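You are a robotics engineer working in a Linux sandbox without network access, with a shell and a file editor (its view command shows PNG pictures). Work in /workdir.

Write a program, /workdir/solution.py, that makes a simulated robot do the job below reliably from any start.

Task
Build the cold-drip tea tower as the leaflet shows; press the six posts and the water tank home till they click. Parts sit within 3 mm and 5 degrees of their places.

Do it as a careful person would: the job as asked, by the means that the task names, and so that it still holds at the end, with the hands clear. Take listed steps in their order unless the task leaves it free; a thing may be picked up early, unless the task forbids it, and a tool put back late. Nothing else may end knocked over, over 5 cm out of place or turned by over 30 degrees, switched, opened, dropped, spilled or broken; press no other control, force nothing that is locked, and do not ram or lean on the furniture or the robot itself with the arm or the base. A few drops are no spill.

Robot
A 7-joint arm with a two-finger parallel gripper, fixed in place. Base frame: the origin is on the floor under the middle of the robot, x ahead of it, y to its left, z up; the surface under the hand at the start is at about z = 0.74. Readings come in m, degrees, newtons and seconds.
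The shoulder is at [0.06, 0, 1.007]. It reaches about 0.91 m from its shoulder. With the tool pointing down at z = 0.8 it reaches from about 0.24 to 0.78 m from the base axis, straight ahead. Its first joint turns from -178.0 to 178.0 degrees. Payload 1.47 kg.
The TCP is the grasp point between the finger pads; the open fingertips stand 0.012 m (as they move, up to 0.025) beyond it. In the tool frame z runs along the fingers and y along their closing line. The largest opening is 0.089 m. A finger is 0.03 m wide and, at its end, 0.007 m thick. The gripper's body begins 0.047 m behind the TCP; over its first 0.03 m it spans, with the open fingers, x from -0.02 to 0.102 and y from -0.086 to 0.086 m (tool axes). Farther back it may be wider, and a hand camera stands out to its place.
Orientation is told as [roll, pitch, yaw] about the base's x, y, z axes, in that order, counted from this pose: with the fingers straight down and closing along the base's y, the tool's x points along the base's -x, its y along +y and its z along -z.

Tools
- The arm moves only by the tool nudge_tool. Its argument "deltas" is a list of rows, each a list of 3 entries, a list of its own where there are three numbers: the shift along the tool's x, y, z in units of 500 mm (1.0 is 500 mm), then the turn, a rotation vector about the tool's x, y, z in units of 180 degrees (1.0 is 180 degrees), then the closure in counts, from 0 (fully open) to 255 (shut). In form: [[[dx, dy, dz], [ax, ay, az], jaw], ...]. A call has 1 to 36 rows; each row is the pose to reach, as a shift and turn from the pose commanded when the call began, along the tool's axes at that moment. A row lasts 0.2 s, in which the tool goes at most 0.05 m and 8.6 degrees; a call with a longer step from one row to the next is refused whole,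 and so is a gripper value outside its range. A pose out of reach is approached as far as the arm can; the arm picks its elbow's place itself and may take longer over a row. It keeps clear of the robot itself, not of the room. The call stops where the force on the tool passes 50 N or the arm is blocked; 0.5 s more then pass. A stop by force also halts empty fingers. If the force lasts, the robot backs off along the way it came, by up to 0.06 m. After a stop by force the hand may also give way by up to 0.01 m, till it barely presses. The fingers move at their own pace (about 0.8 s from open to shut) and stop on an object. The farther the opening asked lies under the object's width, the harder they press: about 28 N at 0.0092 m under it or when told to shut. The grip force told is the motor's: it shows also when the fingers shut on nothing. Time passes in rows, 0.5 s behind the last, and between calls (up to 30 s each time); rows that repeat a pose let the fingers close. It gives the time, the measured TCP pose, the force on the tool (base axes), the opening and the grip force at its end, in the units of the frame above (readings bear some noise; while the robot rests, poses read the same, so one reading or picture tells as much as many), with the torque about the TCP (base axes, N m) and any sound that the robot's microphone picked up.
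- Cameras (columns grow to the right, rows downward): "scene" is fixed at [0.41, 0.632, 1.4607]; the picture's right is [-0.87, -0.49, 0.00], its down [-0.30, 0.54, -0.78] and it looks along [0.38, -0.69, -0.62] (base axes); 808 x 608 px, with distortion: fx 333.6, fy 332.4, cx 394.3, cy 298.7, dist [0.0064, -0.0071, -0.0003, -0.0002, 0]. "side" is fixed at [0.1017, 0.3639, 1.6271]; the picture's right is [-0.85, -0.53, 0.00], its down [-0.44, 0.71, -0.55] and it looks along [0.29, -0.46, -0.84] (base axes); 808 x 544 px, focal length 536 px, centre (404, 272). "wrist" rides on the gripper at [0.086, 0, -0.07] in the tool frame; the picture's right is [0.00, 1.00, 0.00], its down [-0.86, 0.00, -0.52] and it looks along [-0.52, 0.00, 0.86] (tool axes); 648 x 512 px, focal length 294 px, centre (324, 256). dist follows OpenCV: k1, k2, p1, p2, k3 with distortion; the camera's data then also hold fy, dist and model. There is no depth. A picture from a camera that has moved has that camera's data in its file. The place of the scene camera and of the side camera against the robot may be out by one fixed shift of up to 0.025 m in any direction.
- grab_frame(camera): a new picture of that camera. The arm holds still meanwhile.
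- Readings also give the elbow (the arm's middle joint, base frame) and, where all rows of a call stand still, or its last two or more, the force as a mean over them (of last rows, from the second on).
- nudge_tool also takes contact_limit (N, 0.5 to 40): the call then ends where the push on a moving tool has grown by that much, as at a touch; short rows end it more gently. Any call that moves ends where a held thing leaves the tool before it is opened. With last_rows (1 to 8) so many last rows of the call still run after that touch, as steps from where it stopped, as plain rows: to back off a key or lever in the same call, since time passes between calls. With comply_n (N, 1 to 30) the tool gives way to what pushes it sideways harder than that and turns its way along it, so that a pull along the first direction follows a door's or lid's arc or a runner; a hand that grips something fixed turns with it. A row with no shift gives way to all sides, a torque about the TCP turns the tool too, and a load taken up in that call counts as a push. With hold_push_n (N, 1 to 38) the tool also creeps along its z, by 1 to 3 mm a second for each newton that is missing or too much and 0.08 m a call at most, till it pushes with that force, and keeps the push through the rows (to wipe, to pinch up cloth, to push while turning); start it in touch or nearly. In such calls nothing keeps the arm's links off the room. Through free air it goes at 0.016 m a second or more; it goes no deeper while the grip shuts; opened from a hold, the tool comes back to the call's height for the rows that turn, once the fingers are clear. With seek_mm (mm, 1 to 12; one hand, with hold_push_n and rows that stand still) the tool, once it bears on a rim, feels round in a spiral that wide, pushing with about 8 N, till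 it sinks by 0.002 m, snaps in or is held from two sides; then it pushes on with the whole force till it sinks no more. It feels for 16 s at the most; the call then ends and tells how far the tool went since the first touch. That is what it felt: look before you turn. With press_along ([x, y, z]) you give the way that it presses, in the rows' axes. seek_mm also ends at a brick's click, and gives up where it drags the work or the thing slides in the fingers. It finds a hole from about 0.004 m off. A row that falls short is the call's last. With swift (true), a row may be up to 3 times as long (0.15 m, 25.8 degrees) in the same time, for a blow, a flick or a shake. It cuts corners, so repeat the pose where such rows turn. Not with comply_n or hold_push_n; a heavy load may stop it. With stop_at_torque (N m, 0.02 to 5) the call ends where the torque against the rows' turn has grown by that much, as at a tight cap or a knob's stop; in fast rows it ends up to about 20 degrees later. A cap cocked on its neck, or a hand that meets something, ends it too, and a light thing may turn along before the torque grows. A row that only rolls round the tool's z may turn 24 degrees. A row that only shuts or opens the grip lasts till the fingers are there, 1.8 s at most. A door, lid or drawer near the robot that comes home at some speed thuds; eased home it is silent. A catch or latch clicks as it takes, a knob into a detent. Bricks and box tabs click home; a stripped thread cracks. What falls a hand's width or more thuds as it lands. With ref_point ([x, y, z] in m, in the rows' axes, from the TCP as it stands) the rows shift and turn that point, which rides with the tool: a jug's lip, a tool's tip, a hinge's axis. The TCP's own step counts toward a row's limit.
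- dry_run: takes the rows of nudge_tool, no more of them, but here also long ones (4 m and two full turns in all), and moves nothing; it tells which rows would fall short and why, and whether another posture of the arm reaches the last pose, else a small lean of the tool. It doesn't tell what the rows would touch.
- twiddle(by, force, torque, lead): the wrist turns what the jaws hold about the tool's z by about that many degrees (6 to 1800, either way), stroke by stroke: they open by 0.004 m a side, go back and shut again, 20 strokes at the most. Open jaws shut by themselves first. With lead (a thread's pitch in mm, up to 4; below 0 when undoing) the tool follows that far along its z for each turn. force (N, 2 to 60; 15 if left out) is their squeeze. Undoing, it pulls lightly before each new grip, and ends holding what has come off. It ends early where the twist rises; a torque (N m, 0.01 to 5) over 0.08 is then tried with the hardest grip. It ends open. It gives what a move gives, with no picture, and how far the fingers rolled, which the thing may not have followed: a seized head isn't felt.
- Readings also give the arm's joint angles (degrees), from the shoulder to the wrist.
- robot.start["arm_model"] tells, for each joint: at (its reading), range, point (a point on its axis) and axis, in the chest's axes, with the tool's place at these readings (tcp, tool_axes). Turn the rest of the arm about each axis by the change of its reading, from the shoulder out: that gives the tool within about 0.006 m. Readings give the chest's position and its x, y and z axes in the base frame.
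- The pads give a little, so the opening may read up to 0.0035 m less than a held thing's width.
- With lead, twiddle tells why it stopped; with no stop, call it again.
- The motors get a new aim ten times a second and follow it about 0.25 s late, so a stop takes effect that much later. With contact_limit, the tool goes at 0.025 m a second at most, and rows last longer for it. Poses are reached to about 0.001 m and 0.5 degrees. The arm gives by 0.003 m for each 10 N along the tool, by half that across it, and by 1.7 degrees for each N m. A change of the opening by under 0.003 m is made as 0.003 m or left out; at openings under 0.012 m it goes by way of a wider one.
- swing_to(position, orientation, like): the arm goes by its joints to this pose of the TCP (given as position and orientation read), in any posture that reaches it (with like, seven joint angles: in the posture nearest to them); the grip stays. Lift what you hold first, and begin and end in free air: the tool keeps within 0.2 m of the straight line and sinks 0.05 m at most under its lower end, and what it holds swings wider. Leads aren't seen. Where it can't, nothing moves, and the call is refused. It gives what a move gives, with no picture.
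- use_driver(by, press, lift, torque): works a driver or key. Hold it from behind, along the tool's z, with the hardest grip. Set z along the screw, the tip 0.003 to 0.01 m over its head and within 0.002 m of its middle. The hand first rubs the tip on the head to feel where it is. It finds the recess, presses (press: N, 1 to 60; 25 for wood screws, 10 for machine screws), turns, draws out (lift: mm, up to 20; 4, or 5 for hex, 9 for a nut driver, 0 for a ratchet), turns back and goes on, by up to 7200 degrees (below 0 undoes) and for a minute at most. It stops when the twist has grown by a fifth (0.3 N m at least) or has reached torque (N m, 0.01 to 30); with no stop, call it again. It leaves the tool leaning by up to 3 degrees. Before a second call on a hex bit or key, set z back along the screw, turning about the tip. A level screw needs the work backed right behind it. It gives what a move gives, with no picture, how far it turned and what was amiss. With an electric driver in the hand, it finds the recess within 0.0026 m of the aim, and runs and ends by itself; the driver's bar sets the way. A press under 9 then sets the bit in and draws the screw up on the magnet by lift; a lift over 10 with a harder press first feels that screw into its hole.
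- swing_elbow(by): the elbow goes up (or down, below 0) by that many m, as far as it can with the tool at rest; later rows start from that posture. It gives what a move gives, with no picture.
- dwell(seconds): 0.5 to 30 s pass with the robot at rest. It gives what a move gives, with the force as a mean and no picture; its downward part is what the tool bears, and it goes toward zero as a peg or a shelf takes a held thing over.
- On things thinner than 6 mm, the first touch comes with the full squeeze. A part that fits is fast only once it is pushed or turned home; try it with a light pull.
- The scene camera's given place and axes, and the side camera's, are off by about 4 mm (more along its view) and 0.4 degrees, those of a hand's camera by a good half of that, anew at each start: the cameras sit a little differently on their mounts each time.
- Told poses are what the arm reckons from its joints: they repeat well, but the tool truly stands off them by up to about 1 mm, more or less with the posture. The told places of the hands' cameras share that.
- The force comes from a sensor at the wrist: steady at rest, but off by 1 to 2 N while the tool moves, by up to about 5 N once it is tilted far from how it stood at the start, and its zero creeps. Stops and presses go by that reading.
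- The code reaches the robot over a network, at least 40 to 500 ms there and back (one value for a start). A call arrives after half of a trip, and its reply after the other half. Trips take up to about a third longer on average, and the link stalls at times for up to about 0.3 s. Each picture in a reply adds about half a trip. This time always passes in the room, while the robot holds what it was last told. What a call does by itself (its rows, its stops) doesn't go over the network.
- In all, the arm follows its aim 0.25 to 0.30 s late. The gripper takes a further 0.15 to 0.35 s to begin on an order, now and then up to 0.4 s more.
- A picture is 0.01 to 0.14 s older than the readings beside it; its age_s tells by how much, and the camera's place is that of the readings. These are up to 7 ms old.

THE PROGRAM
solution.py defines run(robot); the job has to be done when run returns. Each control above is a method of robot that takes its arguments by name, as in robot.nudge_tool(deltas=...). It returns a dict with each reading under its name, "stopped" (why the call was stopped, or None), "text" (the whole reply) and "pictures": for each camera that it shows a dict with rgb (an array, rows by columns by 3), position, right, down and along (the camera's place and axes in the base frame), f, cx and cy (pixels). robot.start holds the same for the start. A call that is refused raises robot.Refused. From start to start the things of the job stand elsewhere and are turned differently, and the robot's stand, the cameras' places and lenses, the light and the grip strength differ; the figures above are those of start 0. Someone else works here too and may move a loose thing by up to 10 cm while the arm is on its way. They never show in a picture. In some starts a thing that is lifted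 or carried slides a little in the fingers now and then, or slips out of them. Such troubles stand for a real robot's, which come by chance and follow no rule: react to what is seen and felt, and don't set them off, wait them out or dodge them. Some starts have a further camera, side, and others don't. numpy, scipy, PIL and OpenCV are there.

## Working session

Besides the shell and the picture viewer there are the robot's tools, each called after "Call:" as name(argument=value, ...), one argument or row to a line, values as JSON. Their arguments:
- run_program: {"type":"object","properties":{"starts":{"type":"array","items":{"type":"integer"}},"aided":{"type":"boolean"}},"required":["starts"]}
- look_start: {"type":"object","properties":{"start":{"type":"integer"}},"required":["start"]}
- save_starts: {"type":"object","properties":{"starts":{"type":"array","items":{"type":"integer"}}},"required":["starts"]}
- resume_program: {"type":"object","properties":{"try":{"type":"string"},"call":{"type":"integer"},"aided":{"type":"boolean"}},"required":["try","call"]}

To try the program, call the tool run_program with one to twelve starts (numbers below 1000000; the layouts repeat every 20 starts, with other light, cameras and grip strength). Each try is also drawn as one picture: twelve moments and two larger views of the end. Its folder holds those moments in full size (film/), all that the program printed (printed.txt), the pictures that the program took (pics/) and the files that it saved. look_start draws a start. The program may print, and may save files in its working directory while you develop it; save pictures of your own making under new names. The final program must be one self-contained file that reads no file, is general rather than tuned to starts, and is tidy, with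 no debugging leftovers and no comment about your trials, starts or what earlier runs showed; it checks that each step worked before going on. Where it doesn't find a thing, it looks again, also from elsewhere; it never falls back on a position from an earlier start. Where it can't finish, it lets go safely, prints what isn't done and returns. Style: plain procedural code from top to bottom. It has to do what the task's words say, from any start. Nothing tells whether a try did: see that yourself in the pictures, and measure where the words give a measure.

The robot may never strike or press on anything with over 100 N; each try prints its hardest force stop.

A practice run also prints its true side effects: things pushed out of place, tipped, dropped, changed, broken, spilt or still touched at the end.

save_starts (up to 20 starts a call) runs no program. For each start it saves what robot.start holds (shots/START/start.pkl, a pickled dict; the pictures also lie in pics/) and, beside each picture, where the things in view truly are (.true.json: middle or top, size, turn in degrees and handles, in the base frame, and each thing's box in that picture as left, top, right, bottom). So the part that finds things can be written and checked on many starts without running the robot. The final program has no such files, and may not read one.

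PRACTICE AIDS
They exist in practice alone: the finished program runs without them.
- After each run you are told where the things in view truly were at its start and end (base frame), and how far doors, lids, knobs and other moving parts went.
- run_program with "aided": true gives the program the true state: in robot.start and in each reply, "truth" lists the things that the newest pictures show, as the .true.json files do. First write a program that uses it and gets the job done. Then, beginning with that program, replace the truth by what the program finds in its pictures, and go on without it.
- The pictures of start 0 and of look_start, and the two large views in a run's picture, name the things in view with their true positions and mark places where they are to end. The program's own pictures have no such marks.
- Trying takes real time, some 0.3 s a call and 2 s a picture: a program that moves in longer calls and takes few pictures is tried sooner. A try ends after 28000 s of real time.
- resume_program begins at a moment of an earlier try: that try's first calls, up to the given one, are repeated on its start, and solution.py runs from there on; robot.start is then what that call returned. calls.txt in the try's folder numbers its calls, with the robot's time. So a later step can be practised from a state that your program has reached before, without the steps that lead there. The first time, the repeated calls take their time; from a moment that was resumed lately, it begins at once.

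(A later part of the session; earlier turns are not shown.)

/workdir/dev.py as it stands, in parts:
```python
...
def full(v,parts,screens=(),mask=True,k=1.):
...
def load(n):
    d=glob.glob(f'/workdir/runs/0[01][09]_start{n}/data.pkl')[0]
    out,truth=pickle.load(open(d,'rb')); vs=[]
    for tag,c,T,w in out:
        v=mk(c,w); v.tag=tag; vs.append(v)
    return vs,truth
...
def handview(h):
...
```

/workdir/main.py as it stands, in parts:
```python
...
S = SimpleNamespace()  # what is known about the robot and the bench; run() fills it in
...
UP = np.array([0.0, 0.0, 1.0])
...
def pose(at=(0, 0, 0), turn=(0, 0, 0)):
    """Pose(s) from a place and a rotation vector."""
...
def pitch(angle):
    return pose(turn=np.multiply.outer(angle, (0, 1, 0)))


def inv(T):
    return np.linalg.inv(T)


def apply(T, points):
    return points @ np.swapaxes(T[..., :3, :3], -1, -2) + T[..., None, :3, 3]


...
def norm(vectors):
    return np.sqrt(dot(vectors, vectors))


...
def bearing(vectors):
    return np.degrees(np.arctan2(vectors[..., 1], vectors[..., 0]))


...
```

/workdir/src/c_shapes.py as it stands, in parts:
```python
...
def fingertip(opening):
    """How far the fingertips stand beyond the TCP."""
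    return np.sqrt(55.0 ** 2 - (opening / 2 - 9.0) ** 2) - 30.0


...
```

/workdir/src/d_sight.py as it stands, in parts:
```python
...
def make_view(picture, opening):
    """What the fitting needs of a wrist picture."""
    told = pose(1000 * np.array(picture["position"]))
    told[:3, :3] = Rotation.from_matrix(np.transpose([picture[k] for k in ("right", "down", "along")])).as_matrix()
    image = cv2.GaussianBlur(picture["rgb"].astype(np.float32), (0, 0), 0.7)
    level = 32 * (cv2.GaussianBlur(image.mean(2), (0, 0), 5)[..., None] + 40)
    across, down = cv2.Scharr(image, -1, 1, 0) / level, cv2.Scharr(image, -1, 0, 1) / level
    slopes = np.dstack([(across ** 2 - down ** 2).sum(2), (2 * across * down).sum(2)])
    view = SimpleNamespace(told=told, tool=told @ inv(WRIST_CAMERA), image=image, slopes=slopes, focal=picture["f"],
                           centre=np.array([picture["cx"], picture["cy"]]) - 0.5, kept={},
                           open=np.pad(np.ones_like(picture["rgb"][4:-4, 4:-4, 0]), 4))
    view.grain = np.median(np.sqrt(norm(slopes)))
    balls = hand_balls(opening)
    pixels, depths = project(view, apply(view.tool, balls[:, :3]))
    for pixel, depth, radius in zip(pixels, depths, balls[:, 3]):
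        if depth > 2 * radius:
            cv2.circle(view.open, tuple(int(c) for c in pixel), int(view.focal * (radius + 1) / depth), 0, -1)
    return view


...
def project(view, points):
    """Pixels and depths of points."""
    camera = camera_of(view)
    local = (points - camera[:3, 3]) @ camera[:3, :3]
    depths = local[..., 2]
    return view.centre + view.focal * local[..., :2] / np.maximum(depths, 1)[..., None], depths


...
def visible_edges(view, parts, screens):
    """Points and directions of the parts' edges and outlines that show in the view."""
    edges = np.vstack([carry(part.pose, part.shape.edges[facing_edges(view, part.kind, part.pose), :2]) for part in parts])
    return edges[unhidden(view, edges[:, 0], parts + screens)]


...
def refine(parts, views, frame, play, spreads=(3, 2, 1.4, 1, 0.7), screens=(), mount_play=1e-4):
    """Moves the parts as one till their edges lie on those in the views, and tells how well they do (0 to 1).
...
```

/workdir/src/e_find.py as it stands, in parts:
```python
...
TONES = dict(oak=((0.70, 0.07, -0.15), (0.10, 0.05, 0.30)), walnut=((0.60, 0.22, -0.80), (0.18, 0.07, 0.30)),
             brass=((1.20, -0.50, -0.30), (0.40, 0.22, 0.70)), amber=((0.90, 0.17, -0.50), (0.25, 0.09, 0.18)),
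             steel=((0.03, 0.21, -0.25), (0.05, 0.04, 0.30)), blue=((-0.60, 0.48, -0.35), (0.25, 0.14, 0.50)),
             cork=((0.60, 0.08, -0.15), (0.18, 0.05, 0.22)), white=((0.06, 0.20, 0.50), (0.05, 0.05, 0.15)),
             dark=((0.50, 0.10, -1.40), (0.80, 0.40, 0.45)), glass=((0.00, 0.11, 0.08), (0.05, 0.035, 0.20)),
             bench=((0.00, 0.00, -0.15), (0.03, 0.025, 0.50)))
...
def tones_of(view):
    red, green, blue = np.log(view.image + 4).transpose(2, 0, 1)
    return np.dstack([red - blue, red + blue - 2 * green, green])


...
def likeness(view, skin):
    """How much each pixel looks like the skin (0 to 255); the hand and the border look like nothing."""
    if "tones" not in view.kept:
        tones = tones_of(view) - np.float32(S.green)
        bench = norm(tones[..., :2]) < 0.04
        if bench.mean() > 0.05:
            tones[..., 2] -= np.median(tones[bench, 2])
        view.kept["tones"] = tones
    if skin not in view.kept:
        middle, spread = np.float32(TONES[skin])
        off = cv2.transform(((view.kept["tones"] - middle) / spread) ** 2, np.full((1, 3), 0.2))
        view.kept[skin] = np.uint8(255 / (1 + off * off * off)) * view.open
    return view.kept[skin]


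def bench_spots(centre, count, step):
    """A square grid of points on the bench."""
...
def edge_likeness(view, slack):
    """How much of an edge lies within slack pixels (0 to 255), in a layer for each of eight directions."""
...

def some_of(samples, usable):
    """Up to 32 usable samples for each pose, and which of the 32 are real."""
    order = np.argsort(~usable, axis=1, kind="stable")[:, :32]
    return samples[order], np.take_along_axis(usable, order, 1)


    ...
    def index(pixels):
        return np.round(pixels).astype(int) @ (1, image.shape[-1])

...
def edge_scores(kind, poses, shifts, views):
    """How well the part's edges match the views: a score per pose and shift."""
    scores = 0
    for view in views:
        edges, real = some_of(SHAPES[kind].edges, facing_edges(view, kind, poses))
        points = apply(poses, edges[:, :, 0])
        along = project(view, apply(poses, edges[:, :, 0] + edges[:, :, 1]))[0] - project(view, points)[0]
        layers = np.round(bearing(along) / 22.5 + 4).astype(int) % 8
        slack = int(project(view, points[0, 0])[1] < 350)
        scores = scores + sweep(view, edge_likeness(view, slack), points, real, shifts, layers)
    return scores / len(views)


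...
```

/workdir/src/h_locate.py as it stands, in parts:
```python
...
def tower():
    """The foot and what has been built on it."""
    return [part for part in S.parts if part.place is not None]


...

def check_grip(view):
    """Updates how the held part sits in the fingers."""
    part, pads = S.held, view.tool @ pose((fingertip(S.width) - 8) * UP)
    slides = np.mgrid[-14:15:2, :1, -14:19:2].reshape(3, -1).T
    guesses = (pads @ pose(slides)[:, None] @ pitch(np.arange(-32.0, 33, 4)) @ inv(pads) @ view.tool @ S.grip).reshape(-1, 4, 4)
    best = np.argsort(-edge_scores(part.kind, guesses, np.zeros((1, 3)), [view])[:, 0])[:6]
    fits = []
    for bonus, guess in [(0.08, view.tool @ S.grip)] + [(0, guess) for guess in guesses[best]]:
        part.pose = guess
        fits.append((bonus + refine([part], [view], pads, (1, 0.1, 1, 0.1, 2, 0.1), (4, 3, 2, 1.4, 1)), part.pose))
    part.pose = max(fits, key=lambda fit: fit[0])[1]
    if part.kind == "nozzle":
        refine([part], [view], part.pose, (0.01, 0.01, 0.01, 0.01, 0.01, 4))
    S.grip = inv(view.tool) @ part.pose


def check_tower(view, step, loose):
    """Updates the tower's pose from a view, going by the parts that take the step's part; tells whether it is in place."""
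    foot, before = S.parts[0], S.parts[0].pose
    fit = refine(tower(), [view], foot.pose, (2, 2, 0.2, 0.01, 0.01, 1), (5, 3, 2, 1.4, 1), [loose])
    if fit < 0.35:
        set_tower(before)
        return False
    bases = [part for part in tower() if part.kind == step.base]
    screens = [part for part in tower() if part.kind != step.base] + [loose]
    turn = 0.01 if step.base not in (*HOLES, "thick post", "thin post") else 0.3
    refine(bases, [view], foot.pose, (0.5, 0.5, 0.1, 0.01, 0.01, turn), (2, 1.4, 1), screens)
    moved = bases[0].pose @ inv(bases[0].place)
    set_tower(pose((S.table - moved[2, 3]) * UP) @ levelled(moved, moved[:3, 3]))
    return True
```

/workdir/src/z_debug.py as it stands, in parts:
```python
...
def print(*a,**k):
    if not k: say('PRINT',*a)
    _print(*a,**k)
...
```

```bash
cd /workdir; export OMP_NUM_THREADS=1 OPENBLAS_NUM_THREADS=1; python - <<'E'
p='src/e_find.py'; s=open(p).read()
s=s.replace('''        along = project(view, apply(poses, edges[:, :, 0] + edges[:, :, 1]))[0] - project(view, points)[0]
        layers = np.round(bearing(along) / 22.5 + 4).astype(int) % 8
''','''        layers = layers_of(view, points, apply(poses, edges[:, :, 0] + edges[:, :, 1]))
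''')
s=s.replace('''def some_of(''','''def layers_of(view, starts, ends):
    """The layer for the direction that each edge has in the view."""
    return np.round(bearing(project(view, ends)[0] - project(view, starts)[0]) / 22.5 + 4).astype(int) % 8


def some_of(''')
s=s.replace('''    if "tones" not in view.kept:
        tones = tones_of(view) - np.float32(S.green)
        bench = norm(tones[..., :2]) < 0.04
        if bench.mean() > 0.05:
            tones[..., 2] -= np.median(tones[bench, 2])
        view.kept["tones"] = tones
    if skin not in view.kept:
        middle, spread = np.float32(TONES[skin])
        off = cv2.transform(((view.kept["tones"] - middle) / spread) ** 2, np.full((1, 3), 0.2))
''','''    if skin not in view.kept:
        tones = tones_of(view) - np.float32(S.green)
        bench = norm(tones[..., :2]) < 0.04
        if bench.mean() > 0.05:
            tones[..., 2] -= np.median(tones[bench, 2])
        middle, spread = np.float32(TONES[skin])
        off = cv2.transform(((tones - middle) / spread) ** 2, np.full((1, 3), 0.2))
''')
s=s.replace("np.log(view.image + 4).transpose","np.log(view.image + np.float32(4), dtype=np.float32).transpose")
open(p,'w').write(s)
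p='src/d_sight.py'; s=open(p).read()
s=s.replace('''image=image, slopes=slopes, focal=picture["f"],
                           centre=np.array([picture["cx"], picture["cy"]]) - 0.5, kept={},''','''image=np.float16(image), slopes=slopes, kept={},
                           focal=picture["f"], centre=np.array([picture["cx"], picture["cy"]]) - 0.5,''')
open(p,'w').write(s)
p='src/h_locate.py'; s=open(p).read()
a=s.index('def check_grip'); b=s.index('def check_tower')
s=s[:a]+'''def likely_slides(view, edges, pads):
    """The slides and turns between the pads that bring edges onto those in the view, and how far-fetched each is."""
    slides, turns = np.mgrid[-18:19, :1, -18:23].reshape(3, -1).T, np.arange(-24.0, 25, 2)
    changes = pads @ pose(slides) @ pitch(turns)[:, None] @ inv(pads)
    costs = norm(slides @ pads[:3, :3].T * (1, 1, 0.3)) + np.abs(turns)[:, None]
    image, layers = edge_likeness(view, 1), layers_of(view, edges[:, 0], edges[:, 0] + edges[:, 1])
    scores = -0.004 * costs
    for row, some in zip(scores, changes):
        columns, rows = np.int32(project(view, apply(some, edges[:, 0]))[0].T + 0.5)
        row += image[layers[:, None], rows.clip(0, image.shape[1] - 1), columns.clip(0, image.shape[2] - 1)].mean(0) / 255
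    scores *= scores == ndimage.maximum_filter(scores.reshape(len(turns), 37, 41), 3).reshape(scores.shape)
    best = np.unravel_index(np.argsort(-scores, None)[:12], scores.shape)
    return zip(changes[best], costs[best])


def check_grip(view):
    """Updates how the held part sits in the fingers."""
    part, start, pads = S.held, view.tool @ S.grip, view.tool @ pose((fingertip(S.width) - 8) * UP)
    part.pose = start
    edges, fits = visible_edges(view, [part], tower()), []
    for change, cost in [(np.eye(4), 0), *likely_slides(view, edges[:120], pads)] if len(edges) > 20 else []:
        part.pose = change @ start
        fit = refine([part], [view], pads, (PLAY, PLAY, PLAY, 0.1, PLAY, 0.1), (3, 2, 1.4, 1), tower())
        shown = len(visible_edges(view, [part], tower())) / len(edges)
        fits.append((fit * min(1, shown / 0.85) ** 0.5 - 0.012 * cost, part.pose))
    part.pose = max(fits, key=lambda fit: fit[0], default=(0, start))[1]
    if part.kind == "nozzle":
        refine([part], [view], part.pose, (0.01, 0.01, 0.01, 0.01, 0.01, 4))
    S.grip = inv(view.tool) @ part.pose


'''+s[b:]
open(p,'w').write(s)
E
cat > a4.py <<'E'
from dev import *
H=pickle.load(open('hand.pkl','rb'))
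for PLAY in [(.08,.15),(.3,.6)][int(sys.argv[1])]:
  R={}
  for i,h in enumerate(H):
    if h['run'].endswith('48') and h['n']>80 or (h['run'].endswith('44') and h['n'] in (111,112)): continue
    if h['kind'] not in ('thin post','thick post','tank','dish') or i in (50,51,110,111,174,175): continue
    v,p=handview(h); T0=p.pose; r=[]
    for k in range(2): check_grip(v)
    r+=list((inv(T0)@p.pose)[::2,3][:2])
    S.grip=inv(v.tool)@pose(9.4*T0[:3,2])@T0; check_grip(v); r+=list((inv(T0)@p.pose)[::2,3][:2])
    R.setdefault(p.kind,[]).append(r)
  for k,r in R.items():
    r=np.array(r); print(PLAY,'%12s %2d'%(k,len(r)),np.median(r,0),'sd',r.std(0),'max',np.abs(r).max(0),flush=True)
E
python a4.py 0 > o1.txt & python a4.py 1 > o2.txt; wait; cat o1.txt o2.txt
```

```text
Traceback (most recent call last):
  File "/workdir/a4.py", line 9, in <module>
    for k in range(2): check_grip(v)
                       ~~~~~~~~~~^^^
  File "/workdir/main.py", line 1070, in check_grip
    fit = refine([part], [view], pads, (PLAY, PLAY, PLAY, 0.1, PLAY, 0.1), (3, 2, 1.4, 1), tower())
                                        ^^^^
NameError: name 'PLAY' is not defined
Traceback (most recent call last):
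  File "/workdir/a4.py", line 9, in <module>
    for k in range(2): check_grip(v)
                       ~~~~~~~~~~^^^
  File "/workdir/main.py", line 1070, in check_grip
    fit = refine([part], [view], pads, (PLAY, PLAY, PLAY, 0.1, PLAY, 0.1), (3, 2, 1.4, 1), tower())
                                        ^^^^
NameError: name 'PLAY' is not defined
```

```bash
cd /workdir; ls; ls src; wc -l src/*; cat build.sh
```

```text
a.py
a2.py
a3.py
a4.py
a5.py
a6.py
base.py
build.sh
cal4.pkl
cg0.pkl
cg1.pkl
col.pkl
crops.py
dev.py
exp_assemble0.py
found20.pkl
found21.pkl
found22.pkl
found23.pkl
found24.pkl
found25.pkl
found26.pkl
found27.pkl
found28.pkl
found29.pkl
found30.pkl
found31.pkl
found32.pkl
found33.pkl
found34.pkl
found35.pkl
found36.pkl
found37.pkl
found38.pkl
found39.pkl
g.py
geo.py
gt.pkl
hand.pkl
hand.py
m1.py
m2.py
m3.py
main.py
meas.py
mont.py
o1.txt
o2.txt
p4.pkl
pics
resume.txt
runs
seat.pkl
shots
show.py
solution.py
src
start0
tab.py
v
a_head.py
b_arm.py
c_shapes.py
d_sight.py
e_find.py
f_room.py
g_move.py
h_locate.py
i_plan.py
j_work.py
x_collect.py
z_debug.py
z_test.py
   80 src/a_head.py
   72 src/b_arm.py
  191 src/c_shapes.py
  129 src/d_sight.py
  235 src/e_find.py
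   83 src/f_room.py
  162 src/g_move.py
  140 src/h_locate.py
  118 src/i_plan.py
  250 src/j_work.py
   38 src/x_collect.py
   66 src/z_debug.py
   23 src/z_test.py
 1587 total
cd /workdir; cat src/[a-w]_*.py $1 > solution.py; python -m pyflakes solution.py 2>/dev/null; python -c "exec(open('solution.py').read())"
```

```bash
cd /workdir; cat src/a_head.py src/b_arm.py src/c_shapes.py
```

```text
"""Builds the cold-drip tea tower.

Lengths are in mm, angles in degrees, and poses are 4x4 matrices in the base frame.
"""
from types import SimpleNamespace

import cv2
import numpy as np
from scipy import ndimage
from scipy.spatial.transform import Rotation

S = SimpleNamespace()  # what is known about the robot and the bench; run() fills it in


class Trouble(Exception):
    """A step did not work as intended."""


# ---------------------------------------------------------------- poses

UP = np.array([0.0, 0.0, 1.0])
HAND_DOWN = np.diag([-1.0, 1.0, -1.0, 1.0])


def pose(at=(0, 0, 0), turn=(0, 0, 0)):
    """Pose(s) from a place and a rotation vector."""
    at, turn = np.broadcast_arrays(np.array(at, float), np.array(turn, float))
    T = np.zeros(at.shape[:-1] + (4, 4))
    T[..., :3, :3] = Rotation.from_rotvec(np.radians(turn).reshape(-1, 3)).as_matrix().reshape(at.shape + (3,))
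    T[..., :3, 3] = at
    T[..., 3, 3] = 1
    return T


def spin(angle):
    return pose(turn=np.multiply.outer(angle, UP))


def pitch(angle):
    return pose(turn=np.multiply.outer(angle, (0, 1, 0)))


def inv(T):
    return np.linalg.inv(T)


def apply(T, points):
    return points @ np.swapaxes(T[..., :3, :3], -1, -2) + T[..., None, :3, 3]


def turn_of(T):
    """Rotation vector(s) of pose(s)."""
    vectors = Rotation.from_matrix(T[..., :3, :3].reshape(-1, 3, 3)).as_rotvec()
    return np.degrees(vectors).reshape(T.shape[:-2] + (3,))


def dot(a, b):
    return np.einsum("...i,...i", a, b)


def norm(vectors):
    return np.sqrt(dot(vectors, vectors))


def unit(vectors):
    return vectors / (norm(vectors)[..., None] + 1e-9)


def angle_between(a, b):
    return np.degrees(np.arccos(np.clip(dot(unit(a), unit(b)), -1, 1)))


def heading(angle):
    """Level unit vector(s)."""
    angle = np.radians(angle)
    return np.stack([np.cos(angle), np.sin(angle), 0 * angle], -1)


def bearing(vectors):
    return np.degrees(np.arctan2(vectors[..., 1], vectors[..., 0]))


# ---------------------------------------------------------------- the arm

WRIST_CAMERA = pose((86, 0, -70.3)) @ pitch(-31.13) @ spin(90)
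FULL_OPENING = 89.0


def learn_arm(start):
    model = start["arm_model"]
    S.zero = np.array(model["at"])
    S.limits = np.array(model["range"]) + (4, -4)
    S.limits[3, 0] = 32  # keeps the elbow bent
    chest = 1000 * np.array(start["chest position"])
    S.pivots = 1000 * np.array(model["point"]) + chest
    S.axes = unit(np.array(model["axis"]))
    S.twists = np.zeros((7, 4, 4))
    S.twists[:, :3, :3] = np.cross(np.eye(3), S.axes[:, None])
    S.twists[:, :3, 3] = np.cross(S.pivots, S.axes)
    S.tool_at_zero = pose(1000 * np.array(model["tcp"]) + chest)
    S.tool_at_zero[:3, :3] = Rotation.from_matrix(np.array(model["tool_axes"]).T).as_matrix()
    S.shoulder = S.pivots[1]


def forward(q):
    """Tool pose, joint places and joint axes for joint angles of any leading shape."""
    angles = np.radians(q - S.zero)[..., None, None]
    turns = np.eye(4) + np.sin(angles) * S.twists + (1 - np.cos(angles)) * (S.twists @ S.twists)
    for j in range(1, 7):
        turns[..., j, :, :] = turns[..., j - 1, :, :] @ turns[..., j, :, :]
    pivots = (turns[..., :3, :3] @ S.pivots[..., None])[..., 0] + turns[..., :3, 3]
    axes = (turns[..., :3, :3] @ S.axes[..., None])[..., 0]
    return turns[..., 6, :, :] @ S.tool_at_zero, pivots, axes


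def solve_from(targets, q):
    """Joint angles near q for each target, and whether they reach it."""
    q = np.array(np.broadcast_to(q, (len(targets), 7)), float)
    ease = np.array([1, 1, 0.3, 1, 1, 1, 1])
    missing = np.arange(len(q))
    for _ in range(40):
        tool, pivots, axes = forward(q[missing])
        turn = np.radians(turn_of(targets[missing] @ inv(tool)))
        error = np.hstack([targets[missing, :3, 3] - tool[:, :3, 3], 300 * turn])
        J = np.concatenate([np.cross(axes, tool[:, None, :3, 3] - pivots), 300 * axes], 2) * ease[:, None]
        step = ease * (J @ np.linalg.solve(np.swapaxes(J, 1, 2) @ J + 100 * np.eye(6), error[..., None]))[..., 0]
        step /= np.maximum(1, np.abs(step).max(1, keepdims=True) / 0.4)
        q[missing] = np.clip(q[missing] + np.degrees(step), *S.limits.T)
        missing = missing[norm(error) > 0.5]
        if not len(missing):
            break
    return q, ~np.isin(np.arange(len(q)), missing)


def strain(q):
    """How awkward a posture is: near the joints' ends, twisted or stretched out."""
    twist = (q[..., 2] / 90) ** 2 + (q[..., 4] / 120) ** 2 + (q[..., 6] / 150) ** 6
    return twist + (np.maximum(0, 50 - q[..., 3]) / 20) ** 2 + (np.maximum(0, q[..., 3] - 150) / 20) ** 2


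def solve(targets):
    """The easiest posture for each target, and its strain (infinite where there is none)."""
    count = len(targets)
    seeds = np.tile([0.0, 10, 0, 100, 0, 60, 0], (3, count, 1))
    seeds[2, :, 5] = -30
    seeds[..., 0] = bearing(targets[:, :3, 3] - 200 * targets[:, :3, 2] - S.shoulder)
    for k, seed in enumerate(seeds):
        roll = bearing((inv(forward(seed)[0]) @ targets)[:, :3, 0])
        seed[:, 6] = np.clip(roll - 360 * np.sign(roll) * (k == 1), -160, 160)
    q, reached = solve_from(np.tile(targets, (3, 1, 1)), seeds.reshape(-1, 7))
    cost = np.where(reached, strain(q), np.inf).reshape(3, count)
    return q.reshape(3, count, 7)[cost.argmin(0), np.arange(count)], cost.min(0)


# ---------------------------------------------------------------- the parts' shapes

# Turned parts: corners (radius, height) from the bottom up and back to the axis,
# and one letter per stretch between them for what it is made of.
SKINS = dict(o="oak", w="walnut", b="brass", a="amber", s="steel", u="blue", k="cork", h="white", d="dark", g="glass")
OUTLINES = {
    "foot": ([(0, 0), (86, 0), (86, 22), (27.4, 22), (27.4, 15), (0, 15)], "ooooo"),
    "carafe": ([(0, 0), (26.5, 0), (26.5, 45), (19.7, 61.5), (19.8, 72), (21, 78), (0, 78)], "gggkg-"),
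    "thick post": ([(0, 0), (5.2, 0), (6, 3), (6, 10.2), (10.1, 10.2), (10.35, 13), (10.35, 105), (10.1, 108.2),
                    (3.4, 108.3), (3.4, 118.3), (1.8, 122), (0, 122)], "ooowwwwwbbb"),
    "thin post": ([(0, 0), (3.7, 0), (4.5, 3), (4.5, 10.2), (7.1, 10.2), (7.35, 13), (7.35, 89), (7.1, 92.2),
                   (3.4, 92.3), (3.4, 102.3), (1.8, 106), (0, 106)], "ooowwwwwbbb"),
    "amber glass": ([(0, 0), (13.8, 0), (13.8, 22.4), (26, 22.4), (26, 70), (23.2, 70), (23.2, 26.4), (11.6, 26), (0, 26)],
                    "-aaaaaa-"),
    "infuser": ([(0, 0), (22.5, 0), (22.5, 35), (27, 35), (27, 47), (24.5, 47), (24.3, 38), (20.4, 38), (20.4, 3), (0, 3)],
                "sssssssss"),
    "dish": ([(0, 0), (23.7, 0), (23.7, 7.5), (26.9, 7.5), (26.8, 16.8), (2.8, 8.2), (0, 8.2)], "uuuuud"),
    "nozzle": ([(0, 0), (3, 0), (7, 9), (7, 21), (14.9, 21), (14.9, 42), (8.35, 42), (8.35, 28), (0, 28)], "bbbbbbbb"),
    "tank": ([(0, 0), (7.9, 0), (7.9, 12.5), (29, 21.8), (29.2, 63.8), (29.2, 70), (26.2, 70), (26.2, 23.2),
              (0, 14)], "ggggh---"),
    "lid": ([(0, 0), (25.3, 0), (25.3, 7.5), (29.4, 7.5), (29.4, 11.3), (7.3, 13), (8.8, 24.5), (7.5, 27), (0, 27)],
            "wwwwwbbb"),
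    "knob": ([(0, 21), (4.7, 21), (4.7, 27), (0, 27)], "ddd"),
}
KNOB_POSE = pose((0, 0, 27)) @ pitch(90)  # on the nozzle
# Shelves: radius of the hub, and distance to the middle of an arm's round end.
SHELVES = {"large shelf": (33, 70), "small shelf": (26, 47)}
SHELF_HEIGHT, ARM_RADIUS = 15.0, 14.0
# Holes: distance from the axis, radius and the heights at which they show.
HOLES = {
    "foot": [(68, 6.35, [22])],
    "large shelf": [(0, 14.85, [0, 15]), (46, 4.8, [15]), (68, 4.2, [0, 15])],
    "small shelf": [(0, 7.85, [0, 15]), (46, 4.25, [0, 15])],
}
CLEAR = ("carafe", "tank")
KEYED = (*HOLES, "nozzle")  # the parts that are not alike all round
FIELD_STEP, FIELD_MARGIN = 0.25, 25


def revolve(rows, count):
    """Copies of samples (each a few vectors) spread round the z axis."""
    rows = np.array(rows, float)
    turns = spin(np.arange(count) * 360 / count)[:, None, :3, :3]
    return (rows @ np.swapaxes(turns, -1, -2)).reshape(-1, *rows.shape[1:])


def ring_count(radius):
    return int(np.clip(1.6 * radius, 12, 72))


def lathe(corners, skins):
    """Samples and distance function of a turned piece.

    An edge sample is a point, the edge's direction and the normals of the two faces that meet there;
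    only where the surface is smooth, and shows as an outline, are these two nearly equal.
    A face sample is a point, its normal, and comes with a skin.
    """
    corners = np.insert(np.array(corners, float), 1, 0, axis=1)
    ways = unit(np.diff(corners, axis=0))
    normals = np.cross((0, 1, 0), ways)
    edges, faces, face_skins = [], [], []
    for k, skin in enumerate(skins):
        start, end = corners[k:k + 2]
        if k and (skin != skins[k - 1] or ways[k] @ ways[k - 1] < 0.9):
            edges.append(revolve([[start, (0, 1, 0), normals[k - 1], normals[k] / 2]], ring_count(start[0])))
        count = int(np.ceil(norm(end - start) / 4))
        for point in start + (end - start) * (np.arange(count)[:, None] + 0.5) / count:
            if skin != "-":
                faces.append(revolve([[point, normals[k]]], int(np.ceil(1.5 * point[0])) + 2))
                face_skins += [skin] * len(faces[-1])
                if abs(ways[k, 2]) > 0.3:
                    edges.append(revolve([[point, ways[k], *apply(spin(np.array([2.5, -2.5])), normals[k:k + 1])[:, 0]]], 72))
    low = -corners[:, 0].max() - FIELD_MARGIN, -FIELD_MARGIN
    size = np.array([-2 * low[0], corners[:, 2].max() + 2 * FIELD_MARGIN]) / FIELD_STEP
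    section = np.vstack([corners[:, ::2], corners[::-1, ::2] * (-1, 1)])
    solid = cv2.fillPoly(np.zeros(size[::-1].astype(int), np.uint8), [np.int32(np.round((section - low) / FIELD_STEP))], 1)
    field = FIELD_STEP * (cv2.distanceTransform(1 - solid, cv2.DIST_L2, 0) - cv2.distanceTransform(solid, cv2.DIST_L2, 0))

    def distance(points):
        cells = (np.stack([norm(points[..., :2]), points[..., 2]], -1) - low) / FIELD_STEP
        inner = np.clip(cells, 0, size - 2)
        return pick_pixels(field, inner) + FIELD_STEP * norm(cells - inner)

    return np.vstack(edges), np.vstack(faces), face_skins, distance


def shelf(hub, reach):
    """Samples and distance function of a three-armed shelf."""
    def flat_distance(points):
        radius = np.hypot(points[..., 0], points[..., 1])
        arm = radius[..., None] * heading((bearing(points) + 60) % 120 - 60)
        return np.minimum(radius - hub, np.hypot(np.maximum(arm[..., 0] - reach, 0), arm[..., 1]) - ARM_RADIUS)

    def distance(points):
        both = np.stack([flat_distance(points), np.abs(points[..., 2] - SHELF_HEIGHT / 2) - SHELF_HEIGHT / 2], -1)
        return norm(np.maximum(both, 0)) + np.minimum(both.max(-1), 0)

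    rim = [(hub * way, way) for way in heading(np.arange(4.0, 120, 8))]
    rim += [((reach, 0, 0) + ARM_RADIUS * way, way) for way in heading(np.arange(-90.0, 91, 18))]
    rim += [((x, side * ARM_RADIUS, 0), (0, side, 0)) for x in range(reach - 4, 0, -4) for side in (1, -1)]
    rim = revolve(rim, 3)
    points, out = rim[flat_distance(rim[:, 0]) > -0.01].transpose(1, 0, 2)
    grid = np.mgrid[-90:90:4, -90:90:4, :1].reshape(3, -1).T
    grid = grid[flat_distance(grid) < -1]
    edges, faces = [], []
    for height, way in ((0, -UP), (SHELF_HEIGHT, UP)):
        edges.append(np.stack([points + height * UP, np.cross(UP, out), out, way + 0 * out], 1))
        faces.append(np.stack([grid + height * UP, way + 0 * grid], 1))
        faces.append(np.stack([points + height * UP - 2 * way, out], 1))
    faces = np.vstack(faces)
    return np.vstack(edges), faces, ["o"] * len(faces), distance


def make_shape(kind):
    edges, faces, skins, distance = shelf(*SHELVES[kind]) if kind in SHELVES else lathe(*OUTLINES[kind])
    skins = np.array(skins)
    for offset, radius, heights in HOLES.get(kind, []):
        for height in heights:
            ring = revolve([[(radius, 0, height), (0, 1, 0), UP if height else -UP, (-1, 0, 0)]], 24)
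            ring[:, 0, 0] += offset
            edges = np.vstack([edges, revolve(ring, 3 if offset else 1)])
        for way in heading(np.array([0.0, 120, 240])):
            skins[norm((faces[:, 0] - offset * way)[:, :2]) < radius] = "d" if offset else "g"
    if kind == "nozzle":
        knob_edges, knob_faces, knob_skins, knob_distance = lathe(*OUTLINES["knob"])
        body_distance = distance
        edges = np.vstack([edges, carry(KNOB_POSE, knob_edges)])
        faces = np.vstack([faces, carry(KNOB_POSE, knob_faces)])
        skins = np.append(skins, knob_skins)

        def distance(points):
            return np.minimum(body_distance(points), knob_distance(apply(inv(KNOB_POSE), points)))

    middle = UP * faces[:, 0, 2].mean()
    chance = np.random.default_rng(0)
    order = chance.permutation(len(faces))
    return SimpleNamespace(edges=chance.permutation(edges), faces=faces[order], distance=distance, middle=middle,
                           skins=np.array([list(SKINS).index(s) for s in skins[order]]),
                           radius=norm(edges[:, 0] - middle).max())


def carry(T, samples):
    """Samples (a point and some directions each) moved by a pose."""
    moved = samples @ T[:3, :3].T
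    moved[:, 0] += T[:3, 3]
    return moved


SHAPES = {kind: make_shape(kind) for kind in (*OUTLINES, *SHELVES)}


def make_part(kind, T):
    """A part; once it is built in, its place is its pose in the foot's frame."""
    return SimpleNamespace(kind=kind, shape=SHAPES[kind], pose=T, place=None, score=0.0)


def middle_of(part):
    return apply(part.pose, part.shape.middle[None])[0]


def surface_of(part, count=None):
    return apply(part.pose, part.shape.faces[:count, 0])


def distance_to(parts, points, limit=5.0):
    """Distance from points to the nearest of the parts, up to a limit."""
    nearest = np.full(points.shape[:-1], limit)
    for part in parts:
        near = norm(points - middle_of(part)) < part.shape.radius + limit
        if near.any():
            nearest[near] = np.minimum(nearest[near], part.shape.distance(apply(inv(part.pose), points[near])))
    return nearest


def fingertip(opening):
    """How far the fingertips stand beyond the TCP."""
    return np.sqrt(55.0 ** 2 - (opening / 2 - 9.0) ** 2) - 30.0


def hand_balls(opening):
    """The hand as balls (x, y, z, radius) in the tool frame."""
    y, z = opening / 2, fingertip(opening)
    half = [(x, y + out, z - back, 2) for x in np.linspace(-13, 13, 5) for out in (2, 5.5) for back in (2, 7)]
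    half += [(x, y + out, z - back, 4) for x in (-11, -4, 4, 11) for out in (4, 12) for back in (13, 21, 29, 37, 45)]
    half += [(0, y + 11, z - 52, 12), (0, y + 21, z - 61, 12), (0, y + 32, z - 72, 12), (0, (y + 30) / 2, (z - 110) / 2, 12)]
    half += [(3.5, out, height, 24) for out in (10, 30) for height in (-68, -95, -125)]
    half += [(97, 9, -82, 19)]
    whole = [(-42, 0, -100, 24), (55, 0, -110, 12), (75, 0, -98, 12), (0, 0, -165, 40), (0, -38, -168, 18), (0, 0, -205, 40)]
    return np.vstack([half, np.multiply(half, (1, -1, 1, 1)), whole])
```

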